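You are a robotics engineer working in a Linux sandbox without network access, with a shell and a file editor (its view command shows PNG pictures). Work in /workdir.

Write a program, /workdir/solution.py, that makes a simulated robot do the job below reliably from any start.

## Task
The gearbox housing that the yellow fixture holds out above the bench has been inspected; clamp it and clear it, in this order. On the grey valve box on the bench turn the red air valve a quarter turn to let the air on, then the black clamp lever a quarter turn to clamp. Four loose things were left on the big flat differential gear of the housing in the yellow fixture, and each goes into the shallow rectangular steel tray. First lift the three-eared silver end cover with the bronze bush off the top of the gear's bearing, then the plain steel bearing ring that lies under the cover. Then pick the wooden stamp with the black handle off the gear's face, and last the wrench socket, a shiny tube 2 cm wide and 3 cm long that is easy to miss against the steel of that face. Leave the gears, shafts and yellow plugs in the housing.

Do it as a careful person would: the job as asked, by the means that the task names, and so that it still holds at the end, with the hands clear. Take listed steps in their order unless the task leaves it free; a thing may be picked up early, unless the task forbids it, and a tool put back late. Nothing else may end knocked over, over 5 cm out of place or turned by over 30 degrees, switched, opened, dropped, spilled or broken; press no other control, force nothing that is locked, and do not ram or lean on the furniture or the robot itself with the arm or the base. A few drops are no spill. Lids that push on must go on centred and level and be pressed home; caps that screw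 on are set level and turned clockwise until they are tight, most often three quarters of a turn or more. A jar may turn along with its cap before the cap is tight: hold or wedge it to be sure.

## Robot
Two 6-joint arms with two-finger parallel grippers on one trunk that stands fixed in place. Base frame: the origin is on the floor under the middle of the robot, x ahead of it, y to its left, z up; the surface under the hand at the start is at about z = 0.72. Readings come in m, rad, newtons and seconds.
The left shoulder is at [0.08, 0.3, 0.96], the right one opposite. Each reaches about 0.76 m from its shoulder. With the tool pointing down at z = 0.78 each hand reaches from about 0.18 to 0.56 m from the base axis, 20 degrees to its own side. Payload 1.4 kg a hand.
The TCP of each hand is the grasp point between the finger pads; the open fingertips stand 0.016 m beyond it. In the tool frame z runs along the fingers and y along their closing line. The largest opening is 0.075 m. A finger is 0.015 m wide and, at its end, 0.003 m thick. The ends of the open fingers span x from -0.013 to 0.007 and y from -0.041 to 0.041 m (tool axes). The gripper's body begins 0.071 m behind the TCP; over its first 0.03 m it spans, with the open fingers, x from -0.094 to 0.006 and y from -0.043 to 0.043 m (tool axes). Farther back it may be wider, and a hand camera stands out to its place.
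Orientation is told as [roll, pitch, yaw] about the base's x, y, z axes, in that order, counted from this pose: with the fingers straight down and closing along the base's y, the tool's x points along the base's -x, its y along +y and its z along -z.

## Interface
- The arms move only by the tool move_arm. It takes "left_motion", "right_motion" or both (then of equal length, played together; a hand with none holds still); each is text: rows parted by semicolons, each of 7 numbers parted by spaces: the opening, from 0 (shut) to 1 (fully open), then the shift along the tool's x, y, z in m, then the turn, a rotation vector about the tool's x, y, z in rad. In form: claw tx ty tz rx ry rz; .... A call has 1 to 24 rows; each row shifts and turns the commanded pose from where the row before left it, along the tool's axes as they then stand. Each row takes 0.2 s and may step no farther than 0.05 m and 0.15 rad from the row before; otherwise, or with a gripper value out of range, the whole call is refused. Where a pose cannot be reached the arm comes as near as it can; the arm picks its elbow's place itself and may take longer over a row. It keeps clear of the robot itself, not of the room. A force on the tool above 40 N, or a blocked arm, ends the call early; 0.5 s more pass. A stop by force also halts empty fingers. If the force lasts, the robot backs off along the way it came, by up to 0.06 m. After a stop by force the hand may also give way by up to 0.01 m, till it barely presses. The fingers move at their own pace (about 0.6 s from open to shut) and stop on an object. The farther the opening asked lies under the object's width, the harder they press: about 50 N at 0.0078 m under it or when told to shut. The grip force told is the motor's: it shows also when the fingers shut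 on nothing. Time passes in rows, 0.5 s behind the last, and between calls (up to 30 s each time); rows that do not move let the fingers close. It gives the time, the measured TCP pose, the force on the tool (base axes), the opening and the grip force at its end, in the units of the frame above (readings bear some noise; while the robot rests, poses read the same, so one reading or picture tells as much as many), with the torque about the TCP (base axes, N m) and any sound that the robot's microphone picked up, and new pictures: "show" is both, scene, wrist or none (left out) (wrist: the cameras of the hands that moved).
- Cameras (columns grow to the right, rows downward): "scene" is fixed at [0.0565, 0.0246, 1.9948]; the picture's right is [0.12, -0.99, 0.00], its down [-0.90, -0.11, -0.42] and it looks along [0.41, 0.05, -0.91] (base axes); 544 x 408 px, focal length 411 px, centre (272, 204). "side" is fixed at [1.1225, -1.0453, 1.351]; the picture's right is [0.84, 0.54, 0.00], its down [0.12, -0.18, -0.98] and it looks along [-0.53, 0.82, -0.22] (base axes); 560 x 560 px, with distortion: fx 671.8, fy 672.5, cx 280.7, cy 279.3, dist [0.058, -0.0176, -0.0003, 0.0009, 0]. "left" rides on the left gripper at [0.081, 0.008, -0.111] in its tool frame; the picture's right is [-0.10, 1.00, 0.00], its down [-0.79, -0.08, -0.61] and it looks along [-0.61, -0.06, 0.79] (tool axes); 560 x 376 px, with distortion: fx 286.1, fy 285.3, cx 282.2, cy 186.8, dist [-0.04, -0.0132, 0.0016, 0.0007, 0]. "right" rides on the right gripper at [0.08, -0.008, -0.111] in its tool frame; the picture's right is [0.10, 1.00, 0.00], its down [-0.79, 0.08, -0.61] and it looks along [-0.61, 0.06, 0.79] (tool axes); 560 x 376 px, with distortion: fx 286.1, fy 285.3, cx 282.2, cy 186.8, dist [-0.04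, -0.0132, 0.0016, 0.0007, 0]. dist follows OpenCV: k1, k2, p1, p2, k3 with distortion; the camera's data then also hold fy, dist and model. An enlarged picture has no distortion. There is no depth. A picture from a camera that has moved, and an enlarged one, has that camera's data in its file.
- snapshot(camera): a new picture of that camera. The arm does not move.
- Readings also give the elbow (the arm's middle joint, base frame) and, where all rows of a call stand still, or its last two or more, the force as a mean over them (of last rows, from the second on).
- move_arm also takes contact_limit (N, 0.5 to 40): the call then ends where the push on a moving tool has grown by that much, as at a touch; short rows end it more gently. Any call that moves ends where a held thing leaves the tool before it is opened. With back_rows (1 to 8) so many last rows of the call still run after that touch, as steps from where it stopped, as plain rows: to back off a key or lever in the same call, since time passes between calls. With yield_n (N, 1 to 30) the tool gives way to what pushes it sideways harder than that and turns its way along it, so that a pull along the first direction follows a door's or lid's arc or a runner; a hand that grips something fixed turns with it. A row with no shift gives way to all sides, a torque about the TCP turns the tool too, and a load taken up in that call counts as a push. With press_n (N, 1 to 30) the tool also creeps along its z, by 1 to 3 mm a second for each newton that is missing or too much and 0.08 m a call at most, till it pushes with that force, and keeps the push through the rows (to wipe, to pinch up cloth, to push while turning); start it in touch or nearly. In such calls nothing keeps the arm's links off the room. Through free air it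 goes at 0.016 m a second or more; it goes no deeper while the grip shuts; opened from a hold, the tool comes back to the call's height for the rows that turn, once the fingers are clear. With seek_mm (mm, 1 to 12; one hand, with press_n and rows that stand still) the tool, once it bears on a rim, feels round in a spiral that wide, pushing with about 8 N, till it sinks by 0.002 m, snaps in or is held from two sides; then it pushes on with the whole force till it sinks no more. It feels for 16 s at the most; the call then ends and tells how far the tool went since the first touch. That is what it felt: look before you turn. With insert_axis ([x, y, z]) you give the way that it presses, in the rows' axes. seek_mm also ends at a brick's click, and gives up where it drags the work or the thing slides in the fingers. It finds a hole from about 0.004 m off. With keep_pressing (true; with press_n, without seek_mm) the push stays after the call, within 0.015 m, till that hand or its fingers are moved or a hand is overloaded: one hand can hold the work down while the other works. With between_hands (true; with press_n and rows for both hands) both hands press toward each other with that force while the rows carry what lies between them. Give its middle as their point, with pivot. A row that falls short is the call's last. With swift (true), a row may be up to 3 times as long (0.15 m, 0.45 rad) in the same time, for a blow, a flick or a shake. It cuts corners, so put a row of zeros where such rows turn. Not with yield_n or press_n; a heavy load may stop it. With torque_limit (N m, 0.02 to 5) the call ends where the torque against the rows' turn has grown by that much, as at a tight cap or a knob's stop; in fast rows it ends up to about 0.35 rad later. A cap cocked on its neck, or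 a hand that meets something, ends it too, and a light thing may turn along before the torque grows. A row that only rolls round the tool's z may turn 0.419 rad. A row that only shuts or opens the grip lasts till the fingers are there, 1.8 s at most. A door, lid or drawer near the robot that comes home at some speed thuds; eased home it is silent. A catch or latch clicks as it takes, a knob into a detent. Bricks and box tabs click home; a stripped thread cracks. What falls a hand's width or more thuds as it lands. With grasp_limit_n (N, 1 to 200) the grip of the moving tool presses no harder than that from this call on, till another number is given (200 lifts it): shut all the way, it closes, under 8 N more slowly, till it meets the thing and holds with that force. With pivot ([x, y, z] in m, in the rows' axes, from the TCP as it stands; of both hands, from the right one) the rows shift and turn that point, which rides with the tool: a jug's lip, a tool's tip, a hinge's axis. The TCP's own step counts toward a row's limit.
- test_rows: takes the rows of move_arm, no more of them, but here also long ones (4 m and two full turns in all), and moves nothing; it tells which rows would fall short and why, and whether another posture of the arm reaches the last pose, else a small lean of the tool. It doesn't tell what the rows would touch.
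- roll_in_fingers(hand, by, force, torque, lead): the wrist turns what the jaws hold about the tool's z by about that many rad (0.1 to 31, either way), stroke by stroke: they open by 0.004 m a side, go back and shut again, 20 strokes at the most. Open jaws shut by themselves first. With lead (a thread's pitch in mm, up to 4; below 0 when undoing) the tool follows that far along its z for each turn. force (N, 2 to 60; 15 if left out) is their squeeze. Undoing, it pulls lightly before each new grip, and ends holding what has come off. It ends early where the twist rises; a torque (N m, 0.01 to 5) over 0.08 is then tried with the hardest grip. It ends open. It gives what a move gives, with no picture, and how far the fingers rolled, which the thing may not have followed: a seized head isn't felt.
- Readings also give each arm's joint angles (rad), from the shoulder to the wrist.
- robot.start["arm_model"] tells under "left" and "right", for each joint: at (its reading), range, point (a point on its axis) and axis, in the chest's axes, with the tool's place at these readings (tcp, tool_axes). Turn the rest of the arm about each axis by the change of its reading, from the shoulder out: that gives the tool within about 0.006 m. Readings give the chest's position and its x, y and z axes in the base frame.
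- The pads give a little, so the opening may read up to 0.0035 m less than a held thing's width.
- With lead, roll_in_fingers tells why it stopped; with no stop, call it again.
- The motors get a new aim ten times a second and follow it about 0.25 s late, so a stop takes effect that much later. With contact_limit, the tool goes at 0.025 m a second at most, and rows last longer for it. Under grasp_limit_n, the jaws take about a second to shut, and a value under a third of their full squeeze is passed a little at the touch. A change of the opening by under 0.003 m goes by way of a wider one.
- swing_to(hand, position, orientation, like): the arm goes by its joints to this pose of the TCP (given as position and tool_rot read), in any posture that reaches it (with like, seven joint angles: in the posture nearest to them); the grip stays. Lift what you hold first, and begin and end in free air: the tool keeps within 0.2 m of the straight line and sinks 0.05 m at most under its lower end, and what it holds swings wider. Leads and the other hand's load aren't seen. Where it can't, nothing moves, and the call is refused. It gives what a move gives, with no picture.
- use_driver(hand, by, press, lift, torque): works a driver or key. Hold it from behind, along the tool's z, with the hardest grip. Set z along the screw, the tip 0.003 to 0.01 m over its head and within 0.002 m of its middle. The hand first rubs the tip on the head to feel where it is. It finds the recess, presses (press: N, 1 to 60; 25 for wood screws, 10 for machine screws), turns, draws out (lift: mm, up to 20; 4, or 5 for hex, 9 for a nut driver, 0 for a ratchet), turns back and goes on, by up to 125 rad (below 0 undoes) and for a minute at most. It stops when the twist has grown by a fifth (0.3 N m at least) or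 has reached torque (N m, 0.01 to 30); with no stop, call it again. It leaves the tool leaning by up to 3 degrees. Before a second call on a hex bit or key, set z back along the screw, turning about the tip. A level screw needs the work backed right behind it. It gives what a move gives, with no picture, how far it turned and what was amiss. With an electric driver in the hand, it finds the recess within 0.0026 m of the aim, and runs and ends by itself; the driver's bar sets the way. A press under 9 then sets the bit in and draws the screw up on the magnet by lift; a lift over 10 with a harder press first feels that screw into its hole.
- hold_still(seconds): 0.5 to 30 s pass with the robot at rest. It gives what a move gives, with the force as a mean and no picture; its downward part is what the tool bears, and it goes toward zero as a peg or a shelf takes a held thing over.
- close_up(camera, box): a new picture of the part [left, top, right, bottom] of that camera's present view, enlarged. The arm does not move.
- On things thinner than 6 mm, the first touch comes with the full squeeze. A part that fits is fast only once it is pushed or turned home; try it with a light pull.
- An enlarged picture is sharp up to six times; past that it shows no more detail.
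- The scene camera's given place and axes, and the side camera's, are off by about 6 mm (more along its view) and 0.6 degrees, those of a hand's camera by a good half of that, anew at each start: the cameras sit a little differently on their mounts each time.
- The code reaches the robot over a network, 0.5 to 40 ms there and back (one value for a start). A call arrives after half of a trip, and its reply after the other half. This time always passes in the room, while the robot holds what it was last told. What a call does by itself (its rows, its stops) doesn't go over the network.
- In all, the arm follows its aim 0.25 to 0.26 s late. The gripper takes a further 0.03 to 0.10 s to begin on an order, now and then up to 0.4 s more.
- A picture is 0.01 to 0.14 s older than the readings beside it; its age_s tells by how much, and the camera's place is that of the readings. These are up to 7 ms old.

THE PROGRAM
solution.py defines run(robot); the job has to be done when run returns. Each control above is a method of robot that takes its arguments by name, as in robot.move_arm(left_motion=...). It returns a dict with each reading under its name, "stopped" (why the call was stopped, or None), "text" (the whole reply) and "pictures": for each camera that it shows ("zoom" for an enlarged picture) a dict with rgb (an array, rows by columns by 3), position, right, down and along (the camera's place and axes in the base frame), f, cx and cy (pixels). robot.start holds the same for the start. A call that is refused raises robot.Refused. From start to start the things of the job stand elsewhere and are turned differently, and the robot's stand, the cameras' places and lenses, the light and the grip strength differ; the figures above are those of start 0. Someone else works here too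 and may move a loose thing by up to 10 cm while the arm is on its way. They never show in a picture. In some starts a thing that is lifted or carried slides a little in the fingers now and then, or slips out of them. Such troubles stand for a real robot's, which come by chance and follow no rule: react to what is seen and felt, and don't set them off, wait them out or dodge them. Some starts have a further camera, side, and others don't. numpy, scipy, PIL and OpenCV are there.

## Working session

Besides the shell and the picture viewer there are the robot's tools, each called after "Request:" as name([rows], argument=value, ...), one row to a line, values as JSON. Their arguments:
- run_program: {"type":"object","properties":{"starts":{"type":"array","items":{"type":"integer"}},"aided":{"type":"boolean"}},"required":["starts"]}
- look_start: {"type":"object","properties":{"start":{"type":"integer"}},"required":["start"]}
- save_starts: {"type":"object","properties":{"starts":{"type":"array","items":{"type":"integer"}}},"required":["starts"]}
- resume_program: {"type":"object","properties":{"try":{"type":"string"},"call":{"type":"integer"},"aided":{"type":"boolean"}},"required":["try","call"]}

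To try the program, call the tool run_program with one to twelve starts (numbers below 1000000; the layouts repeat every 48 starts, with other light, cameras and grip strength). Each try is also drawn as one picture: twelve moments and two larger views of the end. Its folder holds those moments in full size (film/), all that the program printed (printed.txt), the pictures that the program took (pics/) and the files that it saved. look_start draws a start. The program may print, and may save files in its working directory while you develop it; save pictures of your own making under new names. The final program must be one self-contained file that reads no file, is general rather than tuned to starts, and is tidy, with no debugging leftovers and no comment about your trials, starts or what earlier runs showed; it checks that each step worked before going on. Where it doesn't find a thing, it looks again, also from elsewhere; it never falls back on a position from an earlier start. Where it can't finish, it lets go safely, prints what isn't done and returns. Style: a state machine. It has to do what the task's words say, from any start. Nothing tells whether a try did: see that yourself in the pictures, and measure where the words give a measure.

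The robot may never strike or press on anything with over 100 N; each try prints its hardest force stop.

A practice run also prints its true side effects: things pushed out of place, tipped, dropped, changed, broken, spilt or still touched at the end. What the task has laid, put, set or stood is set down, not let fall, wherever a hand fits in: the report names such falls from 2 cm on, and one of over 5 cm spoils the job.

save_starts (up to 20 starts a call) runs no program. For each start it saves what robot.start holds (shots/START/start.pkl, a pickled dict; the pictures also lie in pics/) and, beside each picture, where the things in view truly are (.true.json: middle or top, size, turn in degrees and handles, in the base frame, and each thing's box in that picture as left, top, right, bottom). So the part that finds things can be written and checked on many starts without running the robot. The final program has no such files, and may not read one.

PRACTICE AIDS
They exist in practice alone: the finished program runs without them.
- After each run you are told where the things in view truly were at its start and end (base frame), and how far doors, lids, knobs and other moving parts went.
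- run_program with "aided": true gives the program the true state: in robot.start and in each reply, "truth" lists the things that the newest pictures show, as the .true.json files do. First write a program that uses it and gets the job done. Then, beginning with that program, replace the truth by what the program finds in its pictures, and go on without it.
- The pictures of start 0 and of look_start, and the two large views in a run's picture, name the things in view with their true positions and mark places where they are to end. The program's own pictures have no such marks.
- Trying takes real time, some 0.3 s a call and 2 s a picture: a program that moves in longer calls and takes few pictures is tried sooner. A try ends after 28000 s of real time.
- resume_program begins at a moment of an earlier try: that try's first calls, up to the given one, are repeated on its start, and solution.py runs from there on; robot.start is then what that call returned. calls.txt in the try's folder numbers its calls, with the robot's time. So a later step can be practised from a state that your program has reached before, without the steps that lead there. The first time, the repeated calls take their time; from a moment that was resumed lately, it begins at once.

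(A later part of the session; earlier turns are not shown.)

View /tmp/s2004.png

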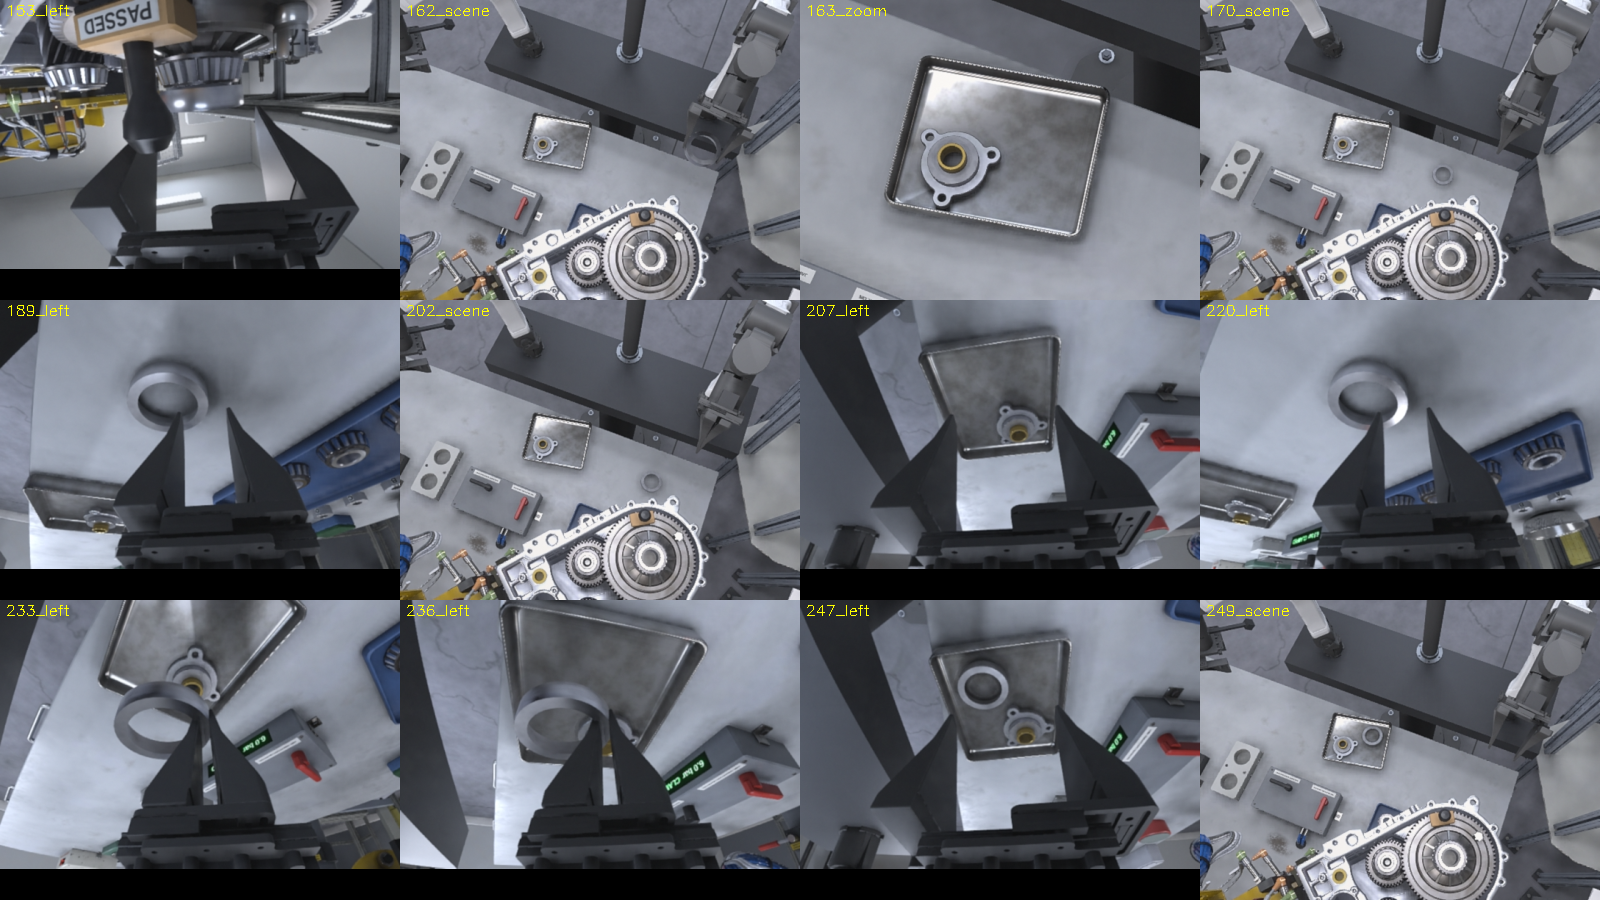

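Request:
run_program(starts=[2003,2007,2011,2015,2019,2023,2027,2031,2035,2039,2043,2047])

```text
start 2003: the program ran to its end; ended at 537 s after 330 calls; force stops 0; side effects: none; picture: runs/071_start2003/film.png
truly, at the start (base frame, m): red air valve middle [0.58, -0.046, 0.794], turned to 0.0 degrees (shut 0.0, open 90.0); black clamp lever middle [0.596, -0.155, 0.794], turned to 90.0 degrees (shut 0.0, open 90.0); bearing end cover middle [0.63, 0.346, 1.227], turned -90.0 degrees; steel drip tray middle [0.406, -0.059, 0.732], turned 4.0 degrees; bearing outer ring middle [0.627, 0.349, 1.209], turned -90.0 degrees; inspection stamp middle [0.558, 0.308, 1.195], turned -59.0 degrees; socket middle [0.565, 0.39, 1.175], turned -90.0 degrees; taper roller bearing middle [0.56, 0.33, 0.735], turned -60.0 degrees; taper roller bearing middle [0.56, 0.25, 0.735], turned -30.0 degrees; taper roller bearing middle [0.56, 0.41, 0.735], turned -90.0 degrees; gauge power key middle [0.628, -0.53, 0.855], slid to -0.0 (shut 0.0, open 0.002); taper roller bearing middle [0.56, 0.17, 0.735], turned 0.0 degrees; bolts drawer middle [0.386, -0.47, 0.597], slid to 0.0 (shut 0.0, open 0.36); gauge plunger middle [0.64, -0.53, 0.801], slid to -0.0 (shut 0.0, open 0.037); blue parts tray middle [0.61, 0.29, 0.729], turned -90.0 degrees; gauge lifting lever middle [0.645, -0.574, 0.858], turned to -0.0 degrees (shut 0.0, open 60.0)
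truly, at the end (base frame, m): red air valve middle [0.596, -0.03, 0.794], turned to 90.0 degrees (shut 0.0, open 90.0); black clamp lever middle [0.58, -0.171, 0.794], turned to -0.0 degrees (shut 0.0, open 90.0); bearing end cover middle [0.412, -0.097, 0.734], turned -123.0 degrees; steel drip tray middle [0.406, -0.059, 0.732], turned 4.0 degrees; bearing outer ring middle [0.372, -0.014, 0.732], turned -155.0 degrees; inspection stamp middle [0.434, 0.006, 0.758], turned -80.0 degrees; socket middle [0.345, -0.13, 0.738], turned -108.0 degrees; differential gear middle [0.627, 0.349, 1.111], turned -39.0 degrees; taper roller bearing middle [0.56, 0.33, 0.735], turned -60.0 degrees; taper roller bearing middle [0.56, 0.25, 0.735], turned -30.0 degrees; short-pinion output shaft middle [0.682, 0.235, 1.082], turned -22.0 degrees; taper roller bearing middle [0.56, 0.41, 0.735], turned -90.0 degrees; taper roller bearing middle [0.56, 0.17, 0.735], turned 0.0 degrees; blue parts tray middle [0.61, 0.29, 0.729], turned -90.0 degrees; gauge power key middle [0.628, -0.53, 0.855], slid to -0.0 (shut 0.0, open 0.002); gearbox housing middle [0.706, 0.318, 1.061], turned -39.0 degrees
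truly, parts that move: red air valve turns from 0 (shut) to 90 (open) degrees: 0 at the start, 0 to 90 on the way, 90 at the end; black clamp lever turns from 0 (shut) to 90 (open) degrees: 90 at the start, -0 to 90 on the way, -0 at the end; gauge power key slides from 0 (shut) to 2 (open) mm: -0 at the start, -0 to -0 on the way, -0 at the end; bolts drawer slides from 0 (shut) to 360 (open) mm: 0 at the start, 0 to 0 on the way, 0 at the end; gauge plunger slides from 0 (shut) to 37 (open) mm: -0 at the start, -0 to -0 on the way, -0 at the end; gauge lifting lever turns from 0 (shut) to 60 (open) degrees: -0 at the start, -0 to -0 on the way, -0 at the end; plugs drawer slides from 0 (shut) to 360 (open) mm: 0 at the start, 0 to 0 on the way, 0 at the end; bronze bush slides from 0 (shut) to 11 (open) mm: 0 at the start, 0 to 0 on the way, 0 at the end
Setback: the left arm stopped in row 10 (left hand): the held thing left the tool; the commanded pose is now the measured one.
All done.

start 2007: the program ran to its end; ended at 432 s after 265 calls; force stops 0; side effects: none; picture: runs/071_start2007/film.png
truly, at the start (base frame, m): red air valve middle [0.53, -0.146, 0.794], turned to 0.0 degrees (shut 0.0, open 90.0); black clamp lever middle [0.546, -0.255, 0.794], turned to 90.0 degrees (shut 0.0, open 90.0); bearing end cover middle [0.58, 0.246, 1.227], turned -90.0 degrees; steel drip tray middle [0.364, -0.158, 0.732], turned -87.0 degrees; bearing outer ring middle [0.577, 0.249, 1.209], turned -90.0 degrees; inspection stamp middle [0.508, 0.208, 1.195], turned -59.0 degrees; socket middle [0.515, 0.29, 1.175], turned -90.0 degrees; taper roller bearing middle [0.51, 0.31, 0.735], turned -90.0 degrees; taper roller bearing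 middle [0.51, 0.23, 0.735], turned -60.0 degrees; taper roller bearing middle [0.51, 0.15, 0.735], turned -30.0 degrees; blue parts tray middle [0.56, 0.19, 0.729], turned -90.0 degrees; taper roller bearing middle [0.51, 0.07, 0.735], turned 0.0 degrees; differential gear middle [0.577, 0.249, 1.111], turned -39.0 degrees; plugs drawer middle [0.336, -0.07, 0.597], slid to 0.0 (shut 0.0, open 0.36); gauge plunger middle [0.59, -0.63, 0.801], slid to -0.0 (shut 0.0, open 0.037); bolts drawer middle [0.336, -0.57, 0.597], slid to 0.0 (shut 0.0, open 0.36)
truly, at the end (base frame, m): red air valve middle [0.546, -0.13, 0.794], turned to 90.0 degrees (shut 0.0, open 90.0); black clamp lever middle [0.53, -0.271, 0.794], turned to -0.0 degrees (shut 0.0, open 90.0); bearing end cover middle [0.403, -0.169, 0.734], turned -147.0 degrees; steel drip tray middle [0.364, -0.158, 0.732], turned -87.0 degrees; bearing outer ring middle [0.311, -0.125, 0.732], turned -165.0 degrees; inspection stamp middle [0.311, -0.198, 0.758], turned -121.0 degrees; socket middle [0.417, -0.095, 0.738], turned -149.0 degrees; differential gear middle [0.577, 0.249, 1.111], turned -39.0 degrees; taper roller bearing middle [0.51, 0.15, 0.735], turned -30.0 degrees; short-pinion output shaft middle [0.632, 0.135, 1.082], turned -22.0 degrees; blue parts tray middle [0.56, 0.19, 0.729], turned -90.0 degrees; gauge lifting lever middle [0.595, -0.674, 0.858], turned to -0.0 degrees (shut 0.0, open 60.0); taper roller bearing middle [0.51, 0.07, 0.735], turned 0.0 degrees; bolts drawer middle [0.336, -0.57, 0.597], slid to 0.0 (shut 0.0, open 0.36); gearbox housing middle [0.656, 0.218, 1.061], turned -39.0 degrees; wide-gear output shaft middle [0.708, 0.261, 1.079], turned -5.0 degrees
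truly, parts that move: red air valve turns from 0 (shut) to 90 (open) degrees: 0 at the start, 0 to 90 on the way, 90 at the end; black clamp lever turns from 0 (shut) to 90 (open) degrees: 90 at the start, -0 to 90 on the way, -0 at the end; plugs drawer slides from 0 (shut) to 360 (open) mm: 0 at the start, 0 to 0 on the way, 0 at the end; gauge plunger slides from 0 (shut) to 37 (open) mm: -0 at the start, -0 to -0 on the way, -0 at the end; bolts drawer slides from 0 (shut) to 360 (open) mm: 0 at the start, 0 to 0 on the way, 0 at the end; bronze bush slides from 0 (shut) to 11 (open) mm: 0 at the start, 0 to 0 on the way, 0 at the end; yellow clamp jaw slides from -3 (shut) to 40 (open) mm: 0.7 at the start, 0.7 to 0.7 on the way, 0.7 at the end; gauge lifting lever turns from 0 (shut) to 60 (open) degrees: -0 at the start, -0 to -0 on the way, -0 at the end
All done.

start 2011: the program ran to its end; ended at 392 s after 235 calls; force stops 0; side effects: none; picture: runs/071_start2011/film.png
truly, at the start (base frame, m): red air valve middle [0.58, -0.146, 0.794], turned to 0.0 degrees (shut 0.0, open 90.0); black clamp lever middle [0.596, -0.255, 0.794], turned to 90.0 degrees (shut 0.0, open 90.0); bearing end cover middle [0.63, 0.246, 1.227], turned -90.0 degrees; steel drip tray middle [0.337, 0.033, 0.732], turned -156.0 degrees; bearing outer ring middle [0.627, 0.249, 1.209], turned -90.0 degrees; inspection stamp middle [0.558, 0.208, 1.195], turned -59.0 degrees; socket middle [0.565, 0.29, 1.175], turned -90.0 degrees; taper roller bearing middle [0.56, 0.31, 0.735], turned -90.0 degrees; taper roller bearing middle [0.56, 0.23, 0.735], turned -60.0 degrees; taper roller bearing middle [0.56, 0.15, 0.735], turned -30.0 degrees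; blue parts tray middle [0.61, 0.19, 0.729], turned -90.0 degrees; plugs drawer middle [0.386, -0.07, 0.597], slid to 0.0 (shut 0.0, open 0.36); taper roller bearing middle [0.56, 0.07, 0.735], turned 0.0 degrees; differential gear middle [0.627, 0.249, 1.111], turned -39.0 degrees; gauge plunger middle [0.64, -0.63, 0.801], slid to -0.0 (shut 0.0, open 0.037)
truly, at the end (base frame, m): red air valve middle [0.596, -0.13, 0.794], turned to 90.0 degrees (shut 0.0, open 90.0); black clamp lever middle [0.58, -0.271, 0.794], turned to -0.0 degrees (shut 0.0, open 90.0); bearing end cover middle [0.374, 0.003, 0.734], turned -129.0 degrees; steel drip tray middle [0.337, 0.033, 0.732], turned -156.0 degrees; bearing outer ring middle [0.291, 0.069, 0.732], turned -131.0 degrees; inspection stamp middle [0.355, 0.09, 0.758], turned -111.0 degrees; socket middle [0.322, -0.051, 0.738], turned -116.0 degrees; differential gear middle [0.627, 0.249, 1.111], turned -39.0 degrees; taper roller bearing middle [0.56, 0.31, 0.735], turned -90.0 degrees; taper roller bearing middle [0.56, 0.23, 0.735], turned -60.0 degrees; taper roller bearing middle [0.56, 0.15, 0.735], turned -30.0 degrees; short-pinion output shaft middle [0.682, 0.135, 1.082], turned -22.0 degrees; bronze bush middle [0.374, 0.003, 0.745], slid to 0.0 (shut 0.0, open 0.011); blue parts tray middle [0.61, 0.19, 0.729], turned -90.0 degrees; taper roller bearing middle [0.56, 0.07, 0.735], turned 0.0 degrees; gearbox housing middle [0.706, 0.218, 1.061], turned -39.0 degrees
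truly, parts that move: red air valve turns from 0 (shut) to 90 (open) degrees: 0 at the start, 0 to 90 on the way, 90 at the end; black clamp lever turns from 0 (shut) to 90 (open) degrees: 90 at the start, -0 to 90 on the way, -0 at the end; plugs drawer slides from 0 (shut) to 360 (open) mm: 0 at the start, 0 to 0 on the way, 0 at the end; gauge plunger slides from 0 (shut) to 37 (open) mm: -0 at the start, -0 to -0 on the way, -0 at the end; gauge lifting lever turns from 0 (shut) to 60 (open) degrees: -0 at the start, -0 to -0 on the way, -0 at the end; bronze bush slides from 0 (shut) to 11 (open) mm: 0 at the start, 0 to 0 on the way, 0 at the end; bolts drawer slides from 0 (shut) to 360 (open) mm: 0 at the start, 0 to 0 on the way, 0 at the end; yellow clamp jaw slides from -3 (shut) to 40 (open) mm: 0.7 at the start, 0.7 to 0.7 on the way, 0.7 at the end
All done.

start 2015: the program ran to its end; ended at 452 s after 276 calls; force stops 0; side effects: none; picture: runs/071_start2015/film.png
truly, at the start (base frame, m): red air valve middle [0.58, -0.146, 0.794], turned to 0.0 degrees (shut 0.0, open 90.0); black clamp lever middle [0.596, -0.255, 0.794], turned to 90.0 degrees (shut 0.0, open 90.0); bearing end cover middle [0.63, 0.246, 1.227], turned -90.0 degrees; steel drip tray middle [0.329, -0.163, 0.732], turned 4.0 degrees; bearing outer ring middle [0.627, 0.249, 1.209], turned -90.0 degrees; inspection stamp middle [0.558, 0.208, 1.195], turned -59.0 degrees; socket middle [0.565, 0.29, 1.175], turned -90.0 degrees; taper roller bearing middle [0.56, 0.31, 0.735], turned -90.0 degrees; taper roller bearing middle [0.56, 0.23, 0.735], turned -60.0 degrees; taper roller bearing middle [0.56, 0.15, 0.735], turned -30.0 degrees; blue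 parts tray middle [0.61, 0.19, 0.729], turned -90.0 degrees; plugs drawer middle [0.386, -0.07, 0.597], slid to 0.0 (shut 0.0, open 0.36); taper roller bearing middle [0.56, 0.07, 0.735], turned 0.0 degrees; bolts drawer middle [0.386, -0.57, 0.597], slid to 0.0 (shut 0.0, open 0.36); differential gear middle [0.627, 0.249, 1.111], turned -39.0 degrees; gauge power key middle [0.628, -0.63, 0.855], slid to -0.0 (shut 0.0, open 0.002)
truly, at the end (base frame, m): red air valve middle [0.596, -0.13, 0.794], turned to 90.0 degrees (shut 0.0, open 90.0); black clamp lever middle [0.58, -0.271, 0.794], turned to -0.0 degrees (shut 0.0, open 90.0); bearing end cover middle [0.345, -0.199, 0.734], turned -143.0 degrees; steel drip tray middle [0.329, -0.163, 0.732], turned 4.0 degrees; bearing outer ring middle [0.293, -0.117, 0.732], turned -142.0 degrees; inspection stamp middle [0.367, -0.102, 0.758], turned -106.0 degrees; socket middle [0.282, -0.231, 0.738], turned -149.0 degrees; differential gear middle [0.627, 0.249, 1.111], turned -39.0 degrees; taper roller bearing middle [0.56, 0.23, 0.735], turned -60.0 degrees; taper roller bearing middle [0.56, 0.31, 0.735], turned -90.0 degrees; taper roller bearing middle [0.56, 0.15, 0.735], turned -30.0 degrees; short-pinion output shaft middle [0.682, 0.135, 1.082], turned -22.0 degrees; blue parts tray middle [0.61, 0.19, 0.729], turned -90.0 degrees; taper roller bearing middle [0.56, 0.07, 0.735], turned 0.0 degrees; gearbox housing middle [0.706, 0.218, 1.061], turned -39.0 degrees; wide-gear output shaft middle [0.758, 0.261, 1.079], turned -5.0 degrees
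truly, parts that move: red air valve turns from 0 (shut) to 90 (open) degrees: 0 at the start, 0 to 90 on the way, 90 at the end; black clamp lever turns from 0 (shut) to 90 (open) degrees: 90 at the start, -0 to 90 on the way, -0 at the end; plugs drawer slides from 0 (shut) to 360 (open) mm: 0 at the start, 0 to 0 on the way, 0 at the end; bolts drawer slides from 0 (shut) to 360 (open) mm: 0 at the start, 0 to 0 on the way, 0 at the end; gauge power key slides from 0 (shut) to 2 (open) mm: -0 at the start, -0 to -0 on the way, -0 at the end; gauge plunger slides from 0 (shut) to 37 (open) mm: -0 at the start, -0 to -0 on the way, -0 at the end; gauge lifting lever turns from 0 (shut) to 60 (open) degrees: -0 at the start, -0 to -0 on the way, -0 at the end; bronze bush slides from 0 (shut) to 11 (open) mm: 0 at the start, 0 to 0 on the way, 0 at the end
Setback: the tray is not in sight.
All done.

start 2019: the program ran to its end; ended at 402 s after 237 calls; force stops 0; side effects: none; picture: runs/071_start2019/film.png
truly, at the start (base frame, m): red air valve middle [0.58, -0.146, 0.794], turned to 0.0 degrees (shut 0.0, open 90.0); black clamp lever middle [0.596, -0.255, 0.794], turned to 90.0 degrees (shut 0.0, open 90.0); bearing end cover middle [0.63, 0.246, 1.227], turned -90.0 degrees; steel drip tray middle [0.353, -0.22, 0.732], turned -61.0 degrees; bearing outer ring middle [0.627, 0.249, 1.209], turned -90.0 degrees; inspection stamp middle [0.558, 0.208, 1.195], turned -59.0 degrees; socket middle [0.565, 0.29, 1.175], turned -90.0 degrees; taper roller bearing middle [0.56, 0.31, 0.735], turned -90.0 degrees; taper roller bearing middle [0.56, 0.23, 0.735], turned -60.0 degrees; taper roller bearing middle [0.56, 0.15, 0.735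], turned -30.0 degrees; blue parts tray middle [0.61, 0.19, 0.729], turned -90.0 degrees; plugs drawer middle [0.386, -0.07, 0.597], slid to 0.0 (shut 0.0, open 0.36); taper roller bearing middle [0.56, 0.07, 0.735], turned 0.0 degrees; bolts drawer middle [0.386, -0.57, 0.597], slid to 0.0 (shut 0.0, open 0.36); differential gear middle [0.627, 0.249, 1.111], turned -39.0 degrees; gauge plunger middle [0.64, -0.63, 0.801], slid to -0.0 (shut 0.0, open 0.037)
truly, at the end (base frame, m): red air valve middle [0.596, -0.13, 0.794], turned to 90.0 degrees (shut 0.0, open 90.0); black clamp lever middle [0.58, -0.271, 0.794], turned to -0.0 degrees (shut 0.0, open 90.0); bearing end cover middle [0.323, -0.26, 0.734], turned -147.0 degrees; steel drip tray middle [0.353, -0.22, 0.732], turned -61.0 degrees; bearing outer ring middle [0.373, -0.171, 0.732], turned -102.0 degrees; inspection stamp middle [0.417, -0.227, 0.758], turned -113.0 degrees; socket middle [0.282, -0.192, 0.738], turned -133.0 degrees; differential gear middle [0.627, 0.249, 1.111], turned -39.0 degrees; taper roller bearing middle [0.56, 0.31, 0.735], turned -90.0 degrees; taper roller bearing middle [0.56, 0.23, 0.735], turned -60.0 degrees; taper roller bearing middle [0.56, 0.15, 0.735], turned -30.0 degrees; short-pinion output shaft middle [0.682, 0.135, 1.082], turned -22.0 degrees; bronze bush middle [0.323, -0.26, 0.745], slid to 0.0 (shut 0.0, open 0.011); blue parts tray middle [0.61, 0.19, 0.729], turned -90.0 degrees; taper roller bearing middle [0.56, 0.07, 0.735], turned 0.0 degrees; bolts drawer middle [0.386, -0.57, 0.597], slid to 0.0 (shut 0.0, open 0.36)
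truly, parts that move: red air valve turns from 0 (shut) to 90 (open) degrees: 0 at the start, 0 to 90 on the way, 90 at the end; black clamp lever turns from 0 (shut) to 90 (open) degrees: 90 at the start, -0 to 90 on the way, -0 at the end; plugs drawer slides from 0 (shut) to 360 (open) mm: 0 at the start, 0 to 0 on the way, 0 at the end; bolts drawer slides from 0 (shut) to 360 (open) mm: 0 at the start, 0 to 0 on the way, 0 at the end; gauge plunger slides from 0 (shut) to 37 (open) mm: -0 at the start, -0 to -0 on the way, -0 at the end; gauge lifting lever turns from 0 (shut) to 60 (open) degrees: -0 at the start, -0 to -0 on the way, -0 at the end; bronze bush slides from 0 (shut) to 11 (open) mm: 0 at the start, 0 to 0 on the way, 0 at the end; yellow clamp jaw slides from -3 (shut) to 40 (open) mm: 0.7 at the start, 0.7 to 0.7 on the way, 0.7 at the end
All done.

start 2023: the program ran to its end; ended at 526 s after 336 calls; force stops 0; side effects: none; picture: runs/071_start2023/film.png
truly, at the start (base frame, m): red air valve middle [0.58, -0.046, 0.794], turned to 0.0 degrees (shut 0.0, open 90.0); black clamp lever middle [0.596, -0.155, 0.794], turned to 90.0 degrees (shut 0.0, open 90.0); bearing end cover middle [0.63, 0.346, 1.227], turned -90.0 degrees; steel drip tray middle [0.338, -0.014, 0.732], turned -109.0 degrees; bearing outer ring middle [0.627, 0.349, 1.209], turned -90.0 degrees; inspection stamp middle [0.558, 0.308, 1.195], turned -59.0 degrees; socket middle [0.565, 0.39, 1.175], turned -90.0 degrees; taper roller bearing middle [0.56, 0.33, 0.735], turned -60.0 degrees; taper roller bearing middle [0.56, 0.25, 0.735], turned -30.0 degrees; taper roller bearing middle [0.56, 0.41, 0.735], turned -90.0 degrees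; taper roller bearing middle [0.56, 0.17, 0.735], turned 0.0 degrees; gauge power key middle [0.628, -0.53, 0.855], slid to -0.0 (shut 0.0, open 0.002); blue parts tray middle [0.61, 0.29, 0.729], turned -90.0 degrees; gauge plunger middle [0.64, -0.53, 0.801], slid to -0.0 (shut 0.0, open 0.037); gauge lifting lever middle [0.645, -0.574, 0.858], turned to -0.0 degrees (shut 0.0, open 60.0); plugs drawer middle [0.386, 0.03, 0.597], slid to 0.0 (shut 0.0, open 0.36)
truly, at the end (base frame, m): red air valve middle [0.596, -0.03, 0.794], turned to 90.0 degrees (shut 0.0, open 90.0); black clamp lever middle [0.58, -0.171, 0.794], turned to -0.0 degrees (shut 0.0, open 90.0); bearing end cover middle [0.376, -0.048, 0.734], turned -171.0 degrees; steel drip tray middle [0.339, -0.015, 0.732], turned -109.0 degrees; bearing outer ring middle [0.298, 0.034, 0.732], turned 107.0 degrees; inspection stamp middle [0.276, -0.033, 0.758], turned -146.0 degrees; socket middle [0.42, 0.021, 0.738], turned -131.0 degrees; differential gear middle [0.627, 0.349, 1.111], turned -39.0 degrees; taper roller bearing middle [0.56, 0.33, 0.735], turned -60.0 degrees; taper roller bearing middle [0.56, 0.25, 0.735], turned -30.0 degrees; taper roller bearing middle [0.56, 0.41, 0.735], turned -90.0 degrees; short-pinion output shaft middle [0.682, 0.235, 1.082], turned -22.0 degrees; taper roller bearing middle [0.56, 0.17, 0.735], turned 0.0 degrees; blue parts tray middle [0.61, 0.29, 0.729], turned -90.0 degrees; gearbox housing middle [0.706, 0.318, 1.061], turned -39.0 degrees; gauge power key middle [0.628, -0.53, 0.855], slid to -0.0 (shut 0.0, open 0.002)
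truly, parts that move: red air valve turns from 0 (shut) to 90 (open) degrees: 0 at the start, 0 to 90 on the way, 90 at the end; black clamp lever turns from 0 (shut) to 90 (open) degrees: 90 at the start, -0 to 90 on the way, -0 at the end; gauge power key slides from 0 (shut) to 2 (open) mm: -0 at the start, -0 to -0 on the way, -0 at the end; gauge plunger slides from 0 (shut) to 37 (open) mm: -0 at the start, -0 to -0 on the way, -0 at the end; gauge lifting lever turns from 0 (shut) to 60 (open) degrees: -0 at the start, -0 to -0 on the way, -0 at the end; plugs drawer slides from 0 (shut) to 360 (open) mm: 0 at the start, 0 to 0 on the way, 0 at the end; bronze bush slides from 0 (shut) to 11 (open) mm: 0 at the start, 0 to 0 on the way, 0 at the end; bolts drawer slides from 0 (shut) to 360 (open) mm: 0 at the start, 0 to 0 on the way, 0 at the end
Setback: the left arm stopped in row 9 (left hand): the held thing left the tool; the commanded pose is now the measured one.
Setback: there is no room to take up the bearing ring.
Setback: the bearing ring is not where it was.
All done.

start 2027: the program ran to its end; ended at 478 s after 307 calls; force stops 0; side effects: none; picture: runs/071_start2027/film.png
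truly, at the start (base frame, m): red air valve middle [0.58, -0.096, 0.794], turned to 0.0 degrees (shut 0.0, open 90.0); black clamp lever middle [0.596, -0.205, 0.794], turned to 90.0 degrees (shut 0.0, open 90.0); bearing end cover middle [0.63, 0.296, 1.227], turned -90.0 degrees; steel drip tray middle [0.361, -0.131, 0.732], turned 41.0 degrees; bearing outer ring middle [0.627, 0.299, 1.209], turned -90.0 degrees; inspection stamp middle [0.558, 0.258, 1.195], turned -59.0 degrees; socket middle [0.565, 0.34, 1.175], turned -90.0 degrees; taper roller bearing middle [0.56, 0.28, 0.735], turned -60.0 degrees; taper roller bearing middle [0.56, 0.36, 0.735], turned -90.0 degrees; taper roller bearing middle [0.56, 0.2, 0.735], turned -30.0 degrees; taper roller bearing middle [0.56, 0.12, 0.735], turned 0.0 degrees; blue parts tray middle [0.61, 0.24, 0.729], turned -90.0 degrees; bolts drawer middle [0.386, -0.52, 0.597], slid to 0.0 (shut 0.0, open 0.36); gauge power key middle [0.628, -0.58, 0.855], slid to -0.0 (shut 0.0, open 0.002); gauge plunger middle [0.64, -0.58, 0.801], slid to -0.0 (shut 0.0, open 0.037); differential gear middle [0.627, 0.299, 1.111], turned -39.0 degrees
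truly, at the end (base frame, m): red air valve middle [0.596, -0.08, 0.794], turned to 90.0 degrees (shut 0.0, open 90.0); black clamp lever middle [0.58, -0.221, 0.794], turned to -0.0 degrees (shut 0.0, open 90.0); bearing end cover middle [0.374, -0.173, 0.734], turned -146.0 degrees; steel drip tray middle [0.361, -0.131, 0.732], turned 41.0 degrees; bearing outer ring middle [0.345, -0.075, 0.732], turned -130.0 degrees; inspection stamp middle [0.287, -0.108, 0.758], turned -126.0 degrees; socket middle [0.431, -0.153, 0.738], turned -84.0 degrees; differential gear middle [0.627, 0.299, 1.111], turned -39.0 degrees; taper roller bearing middle [0.56, 0.28, 0.735], turned -60.0 degrees; taper roller bearing middle [0.56, 0.36, 0.735], turned -90.0 degrees; taper roller bearing middle [0.56, 0.2, 0.735], turned -30.0 degrees; short-pinion output shaft middle [0.682, 0.185, 1.082], turned -22.0 degrees; blue parts tray middle [0.61, 0.24, 0.729], turned -90.0 degrees; taper roller bearing middle [0.56, 0.12, 0.735], turned 0.0 degrees; gauge power key middle [0.628, -0.58, 0.855], slid to -0.0 (shut 0.0, open 0.002); gearbox housing middle [0.706, 0.268, 1.061], turned -39.0 degrees
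truly, parts that move: red air valve turns from 0 (shut) to 90 (open) degrees: 0 at the start, 0 to 90 on the way, 90 at the end; black clamp lever turns from 0 (shut) to 90 (open) degrees: 90 at the start, -0 to 90 on the way, -0 at the end; bolts drawer slides from 0 (shut) to 360 (open) mm: 0 at the start, 0 to 0 on the way, 0 at the end; gauge power key slides from 0 (shut) to 2 (open) mm: -0 at the start, -0 to -0 on the way, -0 at the end; gauge plunger slides from 0 (shut) to 37 (open) mm: -0 at the start, -0 to -0 on the way, -0 at the end; plugs drawer slides from 0 (shut) to 360 (open) mm: 0 at the start, 0 to 0 on the way, 0 at the end; gauge lifting lever turns from 0 (shut) to 60 (open) degrees: -0 at the start, -0 to -0 on the way, -0 at the end; bronze bush slides from 0 (shut) to 11 (open) mm: 0 at the start, 0 to 0 on the way, 0 at the end
Setback: the tray is not in sight.
Setback: the tray is not in sight.
Setback: the tray is not in sight.
Setback: the tray is not in sight.
Setback: the tray is not in sight.
All done.

start 2031: the program ran to its end; ended at 466 s after 291 calls; force stops 0; side effects: none; picture: runs/071_start2031/film.png
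truly, at the start (base frame, m): red air valve middle [0.63, -0.096, 0.794], turned to 0.0 degrees (shut 0.0, open 90.0); black clamp lever middle [0.646, -0.205, 0.794], turned to 90.0 degrees (shut 0.0, open 90.0); bearing end cover middle [0.68, 0.296, 1.227], turned -90.0 degrees; steel drip tray middle [0.373, 0.033, 0.732], turned 17.0 degrees; bearing outer ring middle [0.677, 0.299, 1.209], turned -90.0 degrees; inspection stamp middle [0.608, 0.258, 1.195], turned -59.0 degrees; socket middle [0.615, 0.34, 1.175], turned -90.0 degrees; taper roller bearing middle [0.61, 0.28, 0.735], turned -60.0 degrees; taper roller bearing middle [0.61, 0.36, 0.735], turned -90.0 degrees; taper roller bearing middle [0.61, 0.2, 0.735], turned -30.0 degrees; blue parts tray middle [0.66, 0.24, 0.729], turned -90.0 degrees; taper roller bearing middle [0.61, 0.12, 0.735], turned 0.0 degrees; differential gear middle [0.677, 0.299, 1.111], turned -39.0 degrees; gauge power key middle [0.678, -0.58, 0.855], slid to -0.0 (shut 0.0, open 0.002); plugs drawer middle [0.436, -0.02, 0.597], slid to 0.0 (shut 0.0, open 0.36); short-pinion output shaft middle [0.732, 0.185, 1.082], turned -22.0 degrees
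truly, at the end (base frame, m): red air valve middle [0.646, -0.08, 0.794], turned to 90.0 degrees (shut 0.0, open 90.0); black clamp lever middle [0.63, -0.221, 0.794], turned to -0.0 degrees (shut 0.0, open 90.0); bearing end cover middle [0.406, -0.006, 0.734], turned -83.0 degrees; steel drip tray middle [0.373, 0.033, 0.732], turned 17.0 degrees; bearing outer ring middle [0.33, 0.071, 0.732], turned -158.0 degrees; inspection stamp middle [0.391, 0.096, 0.758], turned -70.0 degrees; socket middle [0.351, -0.059, 0.738], turned -131.0 degrees; differential gear middle [0.677, 0.299, 1.111], turned -39.0 degrees; taper roller bearing middle [0.61, 0.28, 0.735], turned -60.0 degrees; taper roller bearing middle [0.61, 0.36, 0.735], turned -90.0 degrees; taper roller bearing middle [0.61, 0.2, 0.735], turned -30.0 degrees; short-pinion output shaft middle [0.732, 0.185, 1.082], turned -22.0 degrees; blue parts tray middle [0.66, 0.24, 0.729], turned -90.0 degrees; taper roller bearing middle [0.61, 0.12, 0.735], turned 0.0 degrees; gearbox housing middle [0.756, 0.268, 1.061], turned -39.0 degrees; bronze bush middle [0.406, -0.006, 0.745], slid to 0.0 (shut 0.0, open 0.011)
truly, parts that move: red air valve turns from 0 (shut) to 90 (open) degrees: 0 at the start, 0 to 90 on the way, 90 at the end; black clamp lever turns from 0 (shut) to 90 (open) degrees: 90 at the start, -0 to 90 on the way, -0 at the end; gauge power key slides from 0 (shut) to 2 (open) mm: -0 at the start, -0 to -0 on the way, -0 at the end; plugs drawer slides from 0 (shut) to 360 (open) mm: 0 at the start, 0 to 0 on the way, 0 at the end; bronze bush slides from 0 (shut) to 11 (open) mm: 0 at the start, 0 to 0 on the way, 0 at the end; bolts drawer slides from 0 (shut) to 360 (open) mm: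 0 at the start, 0 to 0 on the way, 0 at the end; yellow clamp jaw slides from -3 (shut) to 40 (open) mm: 0.7 at the start, 0.7 to 0.7 on the way, 0.7 at the end
All done.

start 2035: the program ran to its end; ended at 422 s after 243 calls; force stops 0; side effects: none; picture: runs/071_start2035/film.png
truly, at the start (base frame, m): red air valve middle [0.343, -0.548, 0.794], turned to 0.0 degrees (shut 0.0, open 90.0); black clamp lever middle [0.276, -0.637, 0.794], turned to 90.0 degrees (shut 0.0, open 90.0); bearing end cover middle [0.655, -0.307, 1.227], turned -135.0 degrees; steel drip tray middle [0.247, -0.301, 0.732], turned -41.0 degrees; bearing outer ring middle [0.654, -0.303, 1.209], turned -135.0 degrees; inspection stamp middle [0.577, -0.282, 1.195], turned -104.0 degrees; socket middle [0.64, -0.23, 1.175], turned -135.0 degrees; gauge plunger middle [0.042, -0.933, 0.801], slid to -0.0 (shut 0.0, open 0.037); plugs drawer middle [0.259, -0.358, 0.597], slid to 0.0 (shut 0.0, open 0.36); taper roller bearing middle [0.481, -0.382, 0.735], turned -45.0 degrees; short-pinion output shaft middle [0.59, 0.365, 1.314], turned -95.0 degrees; gearbox housing middle [0.676, 0.366, 1.294], turned -112.0 degrees; bolts drawer middle [-0.095, -0.711, 0.597], slid to 0.0 (shut 0.0, open 0.36); input shaft middle [0.656, 0.277, 1.357], turned -61.0 degrees
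truly, at the end (base frame, m): red air valve middle [0.365, -0.548, 0.794], turned to 90.0 degrees (shut 0.0, open 90.0); black clamp lever middle [0.254, -0.637, 0.794], turned to -0.0 degrees (shut 0.0, open 90.0); bearing end cover middle [0.294, -0.257, 0.734], turned -64.0 degrees; steel drip tray middle [0.252, -0.302, 0.732], turned -41.0 degrees; bearing outer ring middle [0.268, -0.348, 0.732], turned 129.0 degrees; inspection stamp middle [0.262, -0.202, 0.763], turned -13.0 degrees; socket middle [0.312, -0.325, 0.738], turned -56.0 degrees; bronze bush middle [0.294, -0.257, 0.745], slid to 0.0 (shut 0.0, open 0.011); taper roller bearing middle [0.481, -0.382, 0.735], turned -45.0 degrees; short-pinion output shaft middle [0.613, -0.422, 1.082], turned -67.0 degrees; taper roller bearing middle [0.537, -0.325, 0.735], turned -75.0 degrees; differential gear middle [0.654, -0.303, 1.111], turned -84.0 degrees; taper roller bearing middle [0.594, -0.269, 0.735], turned -105.0 degrees; gearbox housing middle [0.689, -0.381, 1.061], turned -84.0 degrees; blue parts tray middle [0.601, -0.332, 0.729], turned -135.0 degrees; yellow dust plug middle [0.598, -0.523, 1.151], turned -111.0 degrees
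truly, parts that move: red air valve turns from 0 (shut) to 90 (open) degrees: 0 at the start, 0 to 90 on the way, 90 at the end; black clamp lever turns from 0 (shut) to 90 (open) degrees: 90 at the start, -0 to 90 on the way, -0 at the end; gauge plunger slides from 0 (shut) to 37 (open) mm: -0 at the start, -0 to -0 on the way, -0 at the end; plugs drawer slides from 0 (shut) to 360 (open) mm: 0 at the start, 0 to 0 on the way, 0 at the end; bolts drawer slides from 0 (shut) to 360 (open) mm: 0 at the start, 0 to 0 on the way, 0 at the end; bronze bush slides from 0 (shut) to 11 (open) mm: 0 at the start, 0 to 0 on the way, 0 at the end; yellow clamp jaw slides from -3 (shut) to 40 (open) mm: 0.7 at the start, 0.7 to 0.7 on the way, 0.7 at the end
All done.

start 2039: the program ran to its end; ended at 388 s after 238 calls; force stops 0; side effects: none; picture: runs/071_start2039/film.png
truly, at the start (base frame, m): red air valve middle [0.58, -0.146, 0.794], turned to 0.0 degrees (shut 0.0, open 90.0); black clamp lever middle [0.596, -0.255, 0.794], turned to 90.0 degrees (shut 0.0, open 90.0); bearing end cover middle [0.63, 0.246, 1.227], turned -90.0 degrees; steel drip tray middle [0.365, 0.022, 0.732], turned -149.0 degrees; bearing outer ring middle [0.627, 0.249, 1.209], turned -90.0 degrees; inspection stamp middle [0.558, 0.208, 1.195], turned -59.0 degrees; socket middle [0.565, 0.29, 1.175], turned -90.0 degrees; taper roller bearing middle [0.56, 0.31, 0.735], turned -90.0 degrees; taper roller bearing middle [0.56, 0.23, 0.735], turned -60.0 degrees; taper roller bearing middle [0.56, 0.15, 0.735], turned -30.0 degrees; blue parts tray middle [0.61, 0.19, 0.729], turned -90.0 degrees; plugs drawer middle [0.386, -0.07, 0.597], slid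 to 0.0 (shut 0.0, open 0.36); taper roller bearing middle [0.56, 0.07, 0.735], turned 0.0 degrees; differential gear middle [0.627, 0.249, 1.111], turned -39.0 degrees; gauge plunger middle [0.64, -0.63, 0.801], slid to -0.0 (shut 0.0, open 0.037)
truly, at the end (base frame, m): red air valve middle [0.596, -0.13, 0.794], turned to 90.0 degrees (shut 0.0, open 90.0); black clamp lever middle [0.58, -0.271, 0.794], turned to -0.0 degrees (shut 0.0, open 90.0); bearing end cover middle [0.399, 0.0, 0.734], turned -129.0 degrees; steel drip tray middle [0.365, 0.022, 0.732], turned -149.0 degrees; bearing outer ring middle [0.313, 0.053, 0.732], turned -123.0 degrees; inspection stamp middle [0.374, 0.086, 0.758], turned -91.0 degrees; socket middle [0.366, -0.065, 0.738], turned -145.0 degrees; differential gear middle [0.627, 0.249, 1.111], turned -39.0 degrees; taper roller bearing middle [0.56, 0.31, 0.735], turned -90.0 degrees; taper roller bearing middle [0.56, 0.23, 0.735], turned -60.0 degrees; taper roller bearing middle [0.56, 0.15, 0.735], turned -30.0 degrees; short-pinion output shaft middle [0.682, 0.135, 1.082], turned -22.0 degrees; blue parts tray middle [0.61, 0.19, 0.729], turned -90.0 degrees; bronze bush middle [0.399, 0.0, 0.745], slid to 0.0 (shut 0.0, open 0.011); taper roller bearing middle [0.56, 0.07, 0.735], turned 0.0 degrees; gearbox housing middle [0.706, 0.218, 1.061], turned -39.0 degrees
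truly, parts that move: red air valve turns from 0 (shut) to 90 (open) degrees: 0 at the start, 0 to 90 on the way, 90 at the end; black clamp lever turns from 0 (shut) to 90 (open) degrees: 90 at the start, -0 to 90 on the way, -0 at the end; plugs drawer slides from 0 (shut) to 360 (open) mm: 0 at the start, 0 to 0 on the way, 0 at the end; gauge plunger slides from 0 (shut) to 37 (open) mm: -0 at the start, -0 to -0 on the way, -0 at the end; bronze bush slides from 0 (shut) to 11 (open) mm: 0 at the start, 0 to 0 on the way, 0 at the end; bolts drawer slides from 0 (shut) to 360 (open) mm: 0 at the start, 0 to 0 on the way, 0 at the end; yellow clamp jaw slides from -3 (shut) to 40 (open) mm: 0.7 at the start, 0.7 to 0.7 on the way, 0.7 at the end; gauge lifting lever turns from 0 (shut) to 60 (open) degrees: -0 at the start, -0 to -0 on the way, -0 at the end
All done.

start 2043: the program ran to its end; ended at 483 s after 281 calls; force stops 0; side effects: none; picture: runs/071_start2043/film.png
truly, at the start (base frame, m): red air valve middle [0.58, -0.146, 0.794], turned to 0.0 degrees (shut 0.0, open 90.0); black clamp lever middle [0.596, -0.255, 0.794], turned to 90.0 degrees (shut 0.0, open 90.0); bearing end cover middle [0.63, 0.246, 1.227], turned -90.0 degrees; steel drip tray middle [0.344, -0.192, 0.732], turned 55.0 degrees; bearing outer ring middle [0.627, 0.249, 1.209], turned -90.0 degrees; inspection stamp middle [0.558, 0.208, 1.195], turned -59.0 degrees; socket middle [0.565, 0.29, 1.175], turned -90.0 degrees; taper roller bearing middle [0.56, 0.31, 0.735], turned -90.0 degrees; taper roller bearing middle [0.56, 0.23, 0.735], turned -60.0 degrees; taper roller bearing middle [0.56, 0.15, 0.735], turned -30.0 degrees;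 blue parts tray middle [0.61, 0.19, 0.729], turned -90.0 degrees; plugs drawer middle [0.386, -0.07, 0.597], slid to 0.0 (shut 0.0, open 0.36); taper roller bearing middle [0.56, 0.07, 0.735], turned 0.0 degrees; bolts drawer middle [0.386, -0.57, 0.597], slid to 0.0 (shut 0.0, open 0.36); differential gear middle [0.627, 0.249, 1.111], turned -39.0 degrees; gauge plunger middle [0.64, -0.63, 0.801], slid to -0.0 (shut 0.0, open 0.037)
truly, at the end (base frame, m): red air valve middle [0.596, -0.13, 0.794], turned to 90.0 degrees (shut 0.0, open 90.0); black clamp lever middle [0.58, -0.271, 0.794], turned to -0.0 degrees (shut 0.0, open 90.0); bearing end cover middle [0.364, -0.232, 0.734], turned 165.0 degrees; steel drip tray middle [0.344, -0.192, 0.732], turned 55.0 degrees; bearing outer ring middle [0.322, -0.144, 0.732], turned -120.0 degrees; inspection stamp middle [0.275, -0.19, 0.758], turned -139.0 degrees; socket middle [0.425, -0.188, 0.738], turned -167.0 degrees; differential gear middle [0.627, 0.249, 1.111], turned -39.0 degrees; taper roller bearing middle [0.56, 0.31, 0.735], turned -90.0 degrees; taper roller bearing middle [0.56, 0.23, 0.735], turned -60.0 degrees; taper roller bearing middle [0.56, 0.15, 0.735], turned -30.0 degrees; blue parts tray middle [0.61, 0.19, 0.729], turned -90.0 degrees; short-pinion output shaft middle [0.682, 0.135, 1.082], turned -22.0 degrees; taper roller bearing middle [0.56, 0.07, 0.735], turned 0.0 degrees; bronze bush middle [0.364, -0.232, 0.745], slid to 0.0 (shut 0.0, open 0.011); gearbox housing middle [0.706, 0.218, 1.061], turned -39.0 degrees
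truly, parts that move: red air valve turns from 0 (shut) to 90 (open) degrees: 0 at the start, 0 to 90 on the way, 90 at the end; black clamp lever turns from 0 (shut) to 90 (open) degrees: 90 at the start, -0 to 90 on the way, -0 at the end; plugs drawer slides from 0 (shut) to 360 (open) mm: 0 at the start, 0 to 0 on the way, 0 at the end; bolts drawer slides from 0 (shut) to 360 (open) mm: 0 at the start, 0 to 0 on the way, 0 at the end; gauge plunger slides from 0 (shut) to 37 (open) mm: -0 at the start, -0 to -0 on the way, -0 at the end; bronze bush slides from 0 (shut) to 11 (open) mm: 0 at the start, 0 to 0 on the way, 0 at the end; gauge power key slides from 0 (shut) to 2 (open) mm: -0 at the start, -0 to -0 on the way, -0 at the end; gauge lifting lever turns from 0 (shut) to 60 (open) degrees: -0 at the start, -0 to -0 on the way, -0 at the end
Setback: the left arm stopped in row 20 (left hand): the held thing left the tool; the commanded pose is now the measured one.
All done.

start 2047: the program ran to its end; ended at 456 s after 272 calls; force stops 0; side effects: none; picture: runs/071_start2047/film.png
truly, at the start (base frame, m): red air valve middle [0.63, -0.146, 0.794], turned to 0.0 degrees (shut 0.0, open 90.0); black clamp lever middle [0.646, -0.255, 0.794], turned to 90.0 degrees (shut 0.0, open 90.0); bearing end cover middle [0.68, 0.246, 1.227], turned -90.0 degrees; steel drip tray middle [0.396, -0.098, 0.732], turned -133.0 degrees; bearing outer ring middle [0.677, 0.249, 1.209], turned -90.0 degrees; inspection stamp middle [0.608, 0.208, 1.195], turned -59.0 degrees; socket middle [0.615, 0.29, 1.175], turned -90.0 degrees; taper roller bearing middle [0.61, 0.31, 0.735], turned -90.0 degrees; taper roller bearing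 middle [0.61, 0.23, 0.735], turned -60.0 degrees; taper roller bearing middle [0.61, 0.15, 0.735], turned -30.0 degrees; blue parts tray middle [0.66, 0.19, 0.729], turned -90.0 degrees; taper roller bearing middle [0.61, 0.07, 0.735], turned 0.0 degrees; plugs drawer middle [0.436, -0.07, 0.597], slid to 0.0 (shut 0.0, open 0.36); differential gear middle [0.677, 0.249, 1.111], turned -39.0 degrees; bolts drawer middle [0.436, -0.57, 0.597], slid to 0.0 (shut 0.0, open 0.36); short-pinion output shaft middle [0.732, 0.135, 1.082], turned -22.0 degrees
truly, at the end (base frame, m): red air valve middle [0.646, -0.13, 0.794], turned to 90.0 degrees (shut 0.0, open 90.0); black clamp lever middle [0.63, -0.271, 0.794], turned to -0.0 degrees (shut 0.0, open 90.0); bearing end cover middle [0.412, -0.14, 0.734], turned -124.0 degrees; steel drip tray middle [0.396, -0.098, 0.732], turned -133.0 degrees; bearing outer ring middle [0.377, -0.046, 0.732], turned -92.0 degrees; inspection stamp middle [0.318, -0.083, 0.758], turned -91.0 degrees; socket middle [0.464, -0.114, 0.738], turned -103.0 degrees; differential gear middle [0.677, 0.249, 1.111], turned -39.0 degrees; taper roller bearing middle [0.61, 0.23, 0.735], turned -60.0 degrees; taper roller bearing middle [0.61, 0.31, 0.735], turned -90.0 degrees; taper roller bearing middle [0.61, 0.15, 0.735], turned -30.0 degrees; short-pinion output shaft middle [0.732, 0.135, 1.082], turned -22.0 degrees; blue parts tray middle [0.66, 0.19, 0.729], turned -90.0 degrees; taper roller bearing middle [0.61, 0.07, 0.735], turned 0.0 degrees; gearbox housing middle [0.756, 0.218, 1.061], turned -39.0 degrees; wide-gear output shaft middle [0.808, 0.261, 1.079], turned -5.0 degrees
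truly, parts that move: red air valve turns from 0 (shut) to 90 (open) degrees: 0 at the start, 0 to 90 on the way, 90 at the end; black clamp lever turns from 0 (shut) to 90 (open) degrees: 90 at the start, -0 to 90 on the way, -0 at the end; plugs drawer slides from 0 (shut) to 360 (open) mm: 0 at the start, 0 to 0 on the way, 0 at the end; bolts drawer slides from 0 (shut) to 360 (open) mm: 0 at the start, 0 to 0 on the way, 0 at the end; bronze bush slides from 0 (shut) to 11 (open) mm: 0 at the start, 0 to 0 on the way, 0 at the end; yellow clamp jaw slides from -3 (shut) to 40 (open) mm: 0.7 at the start, 0.7 to 0.7 on the way, 0.7 at the end
Setback: the left hand does not recognise what is before it.
All done.
```

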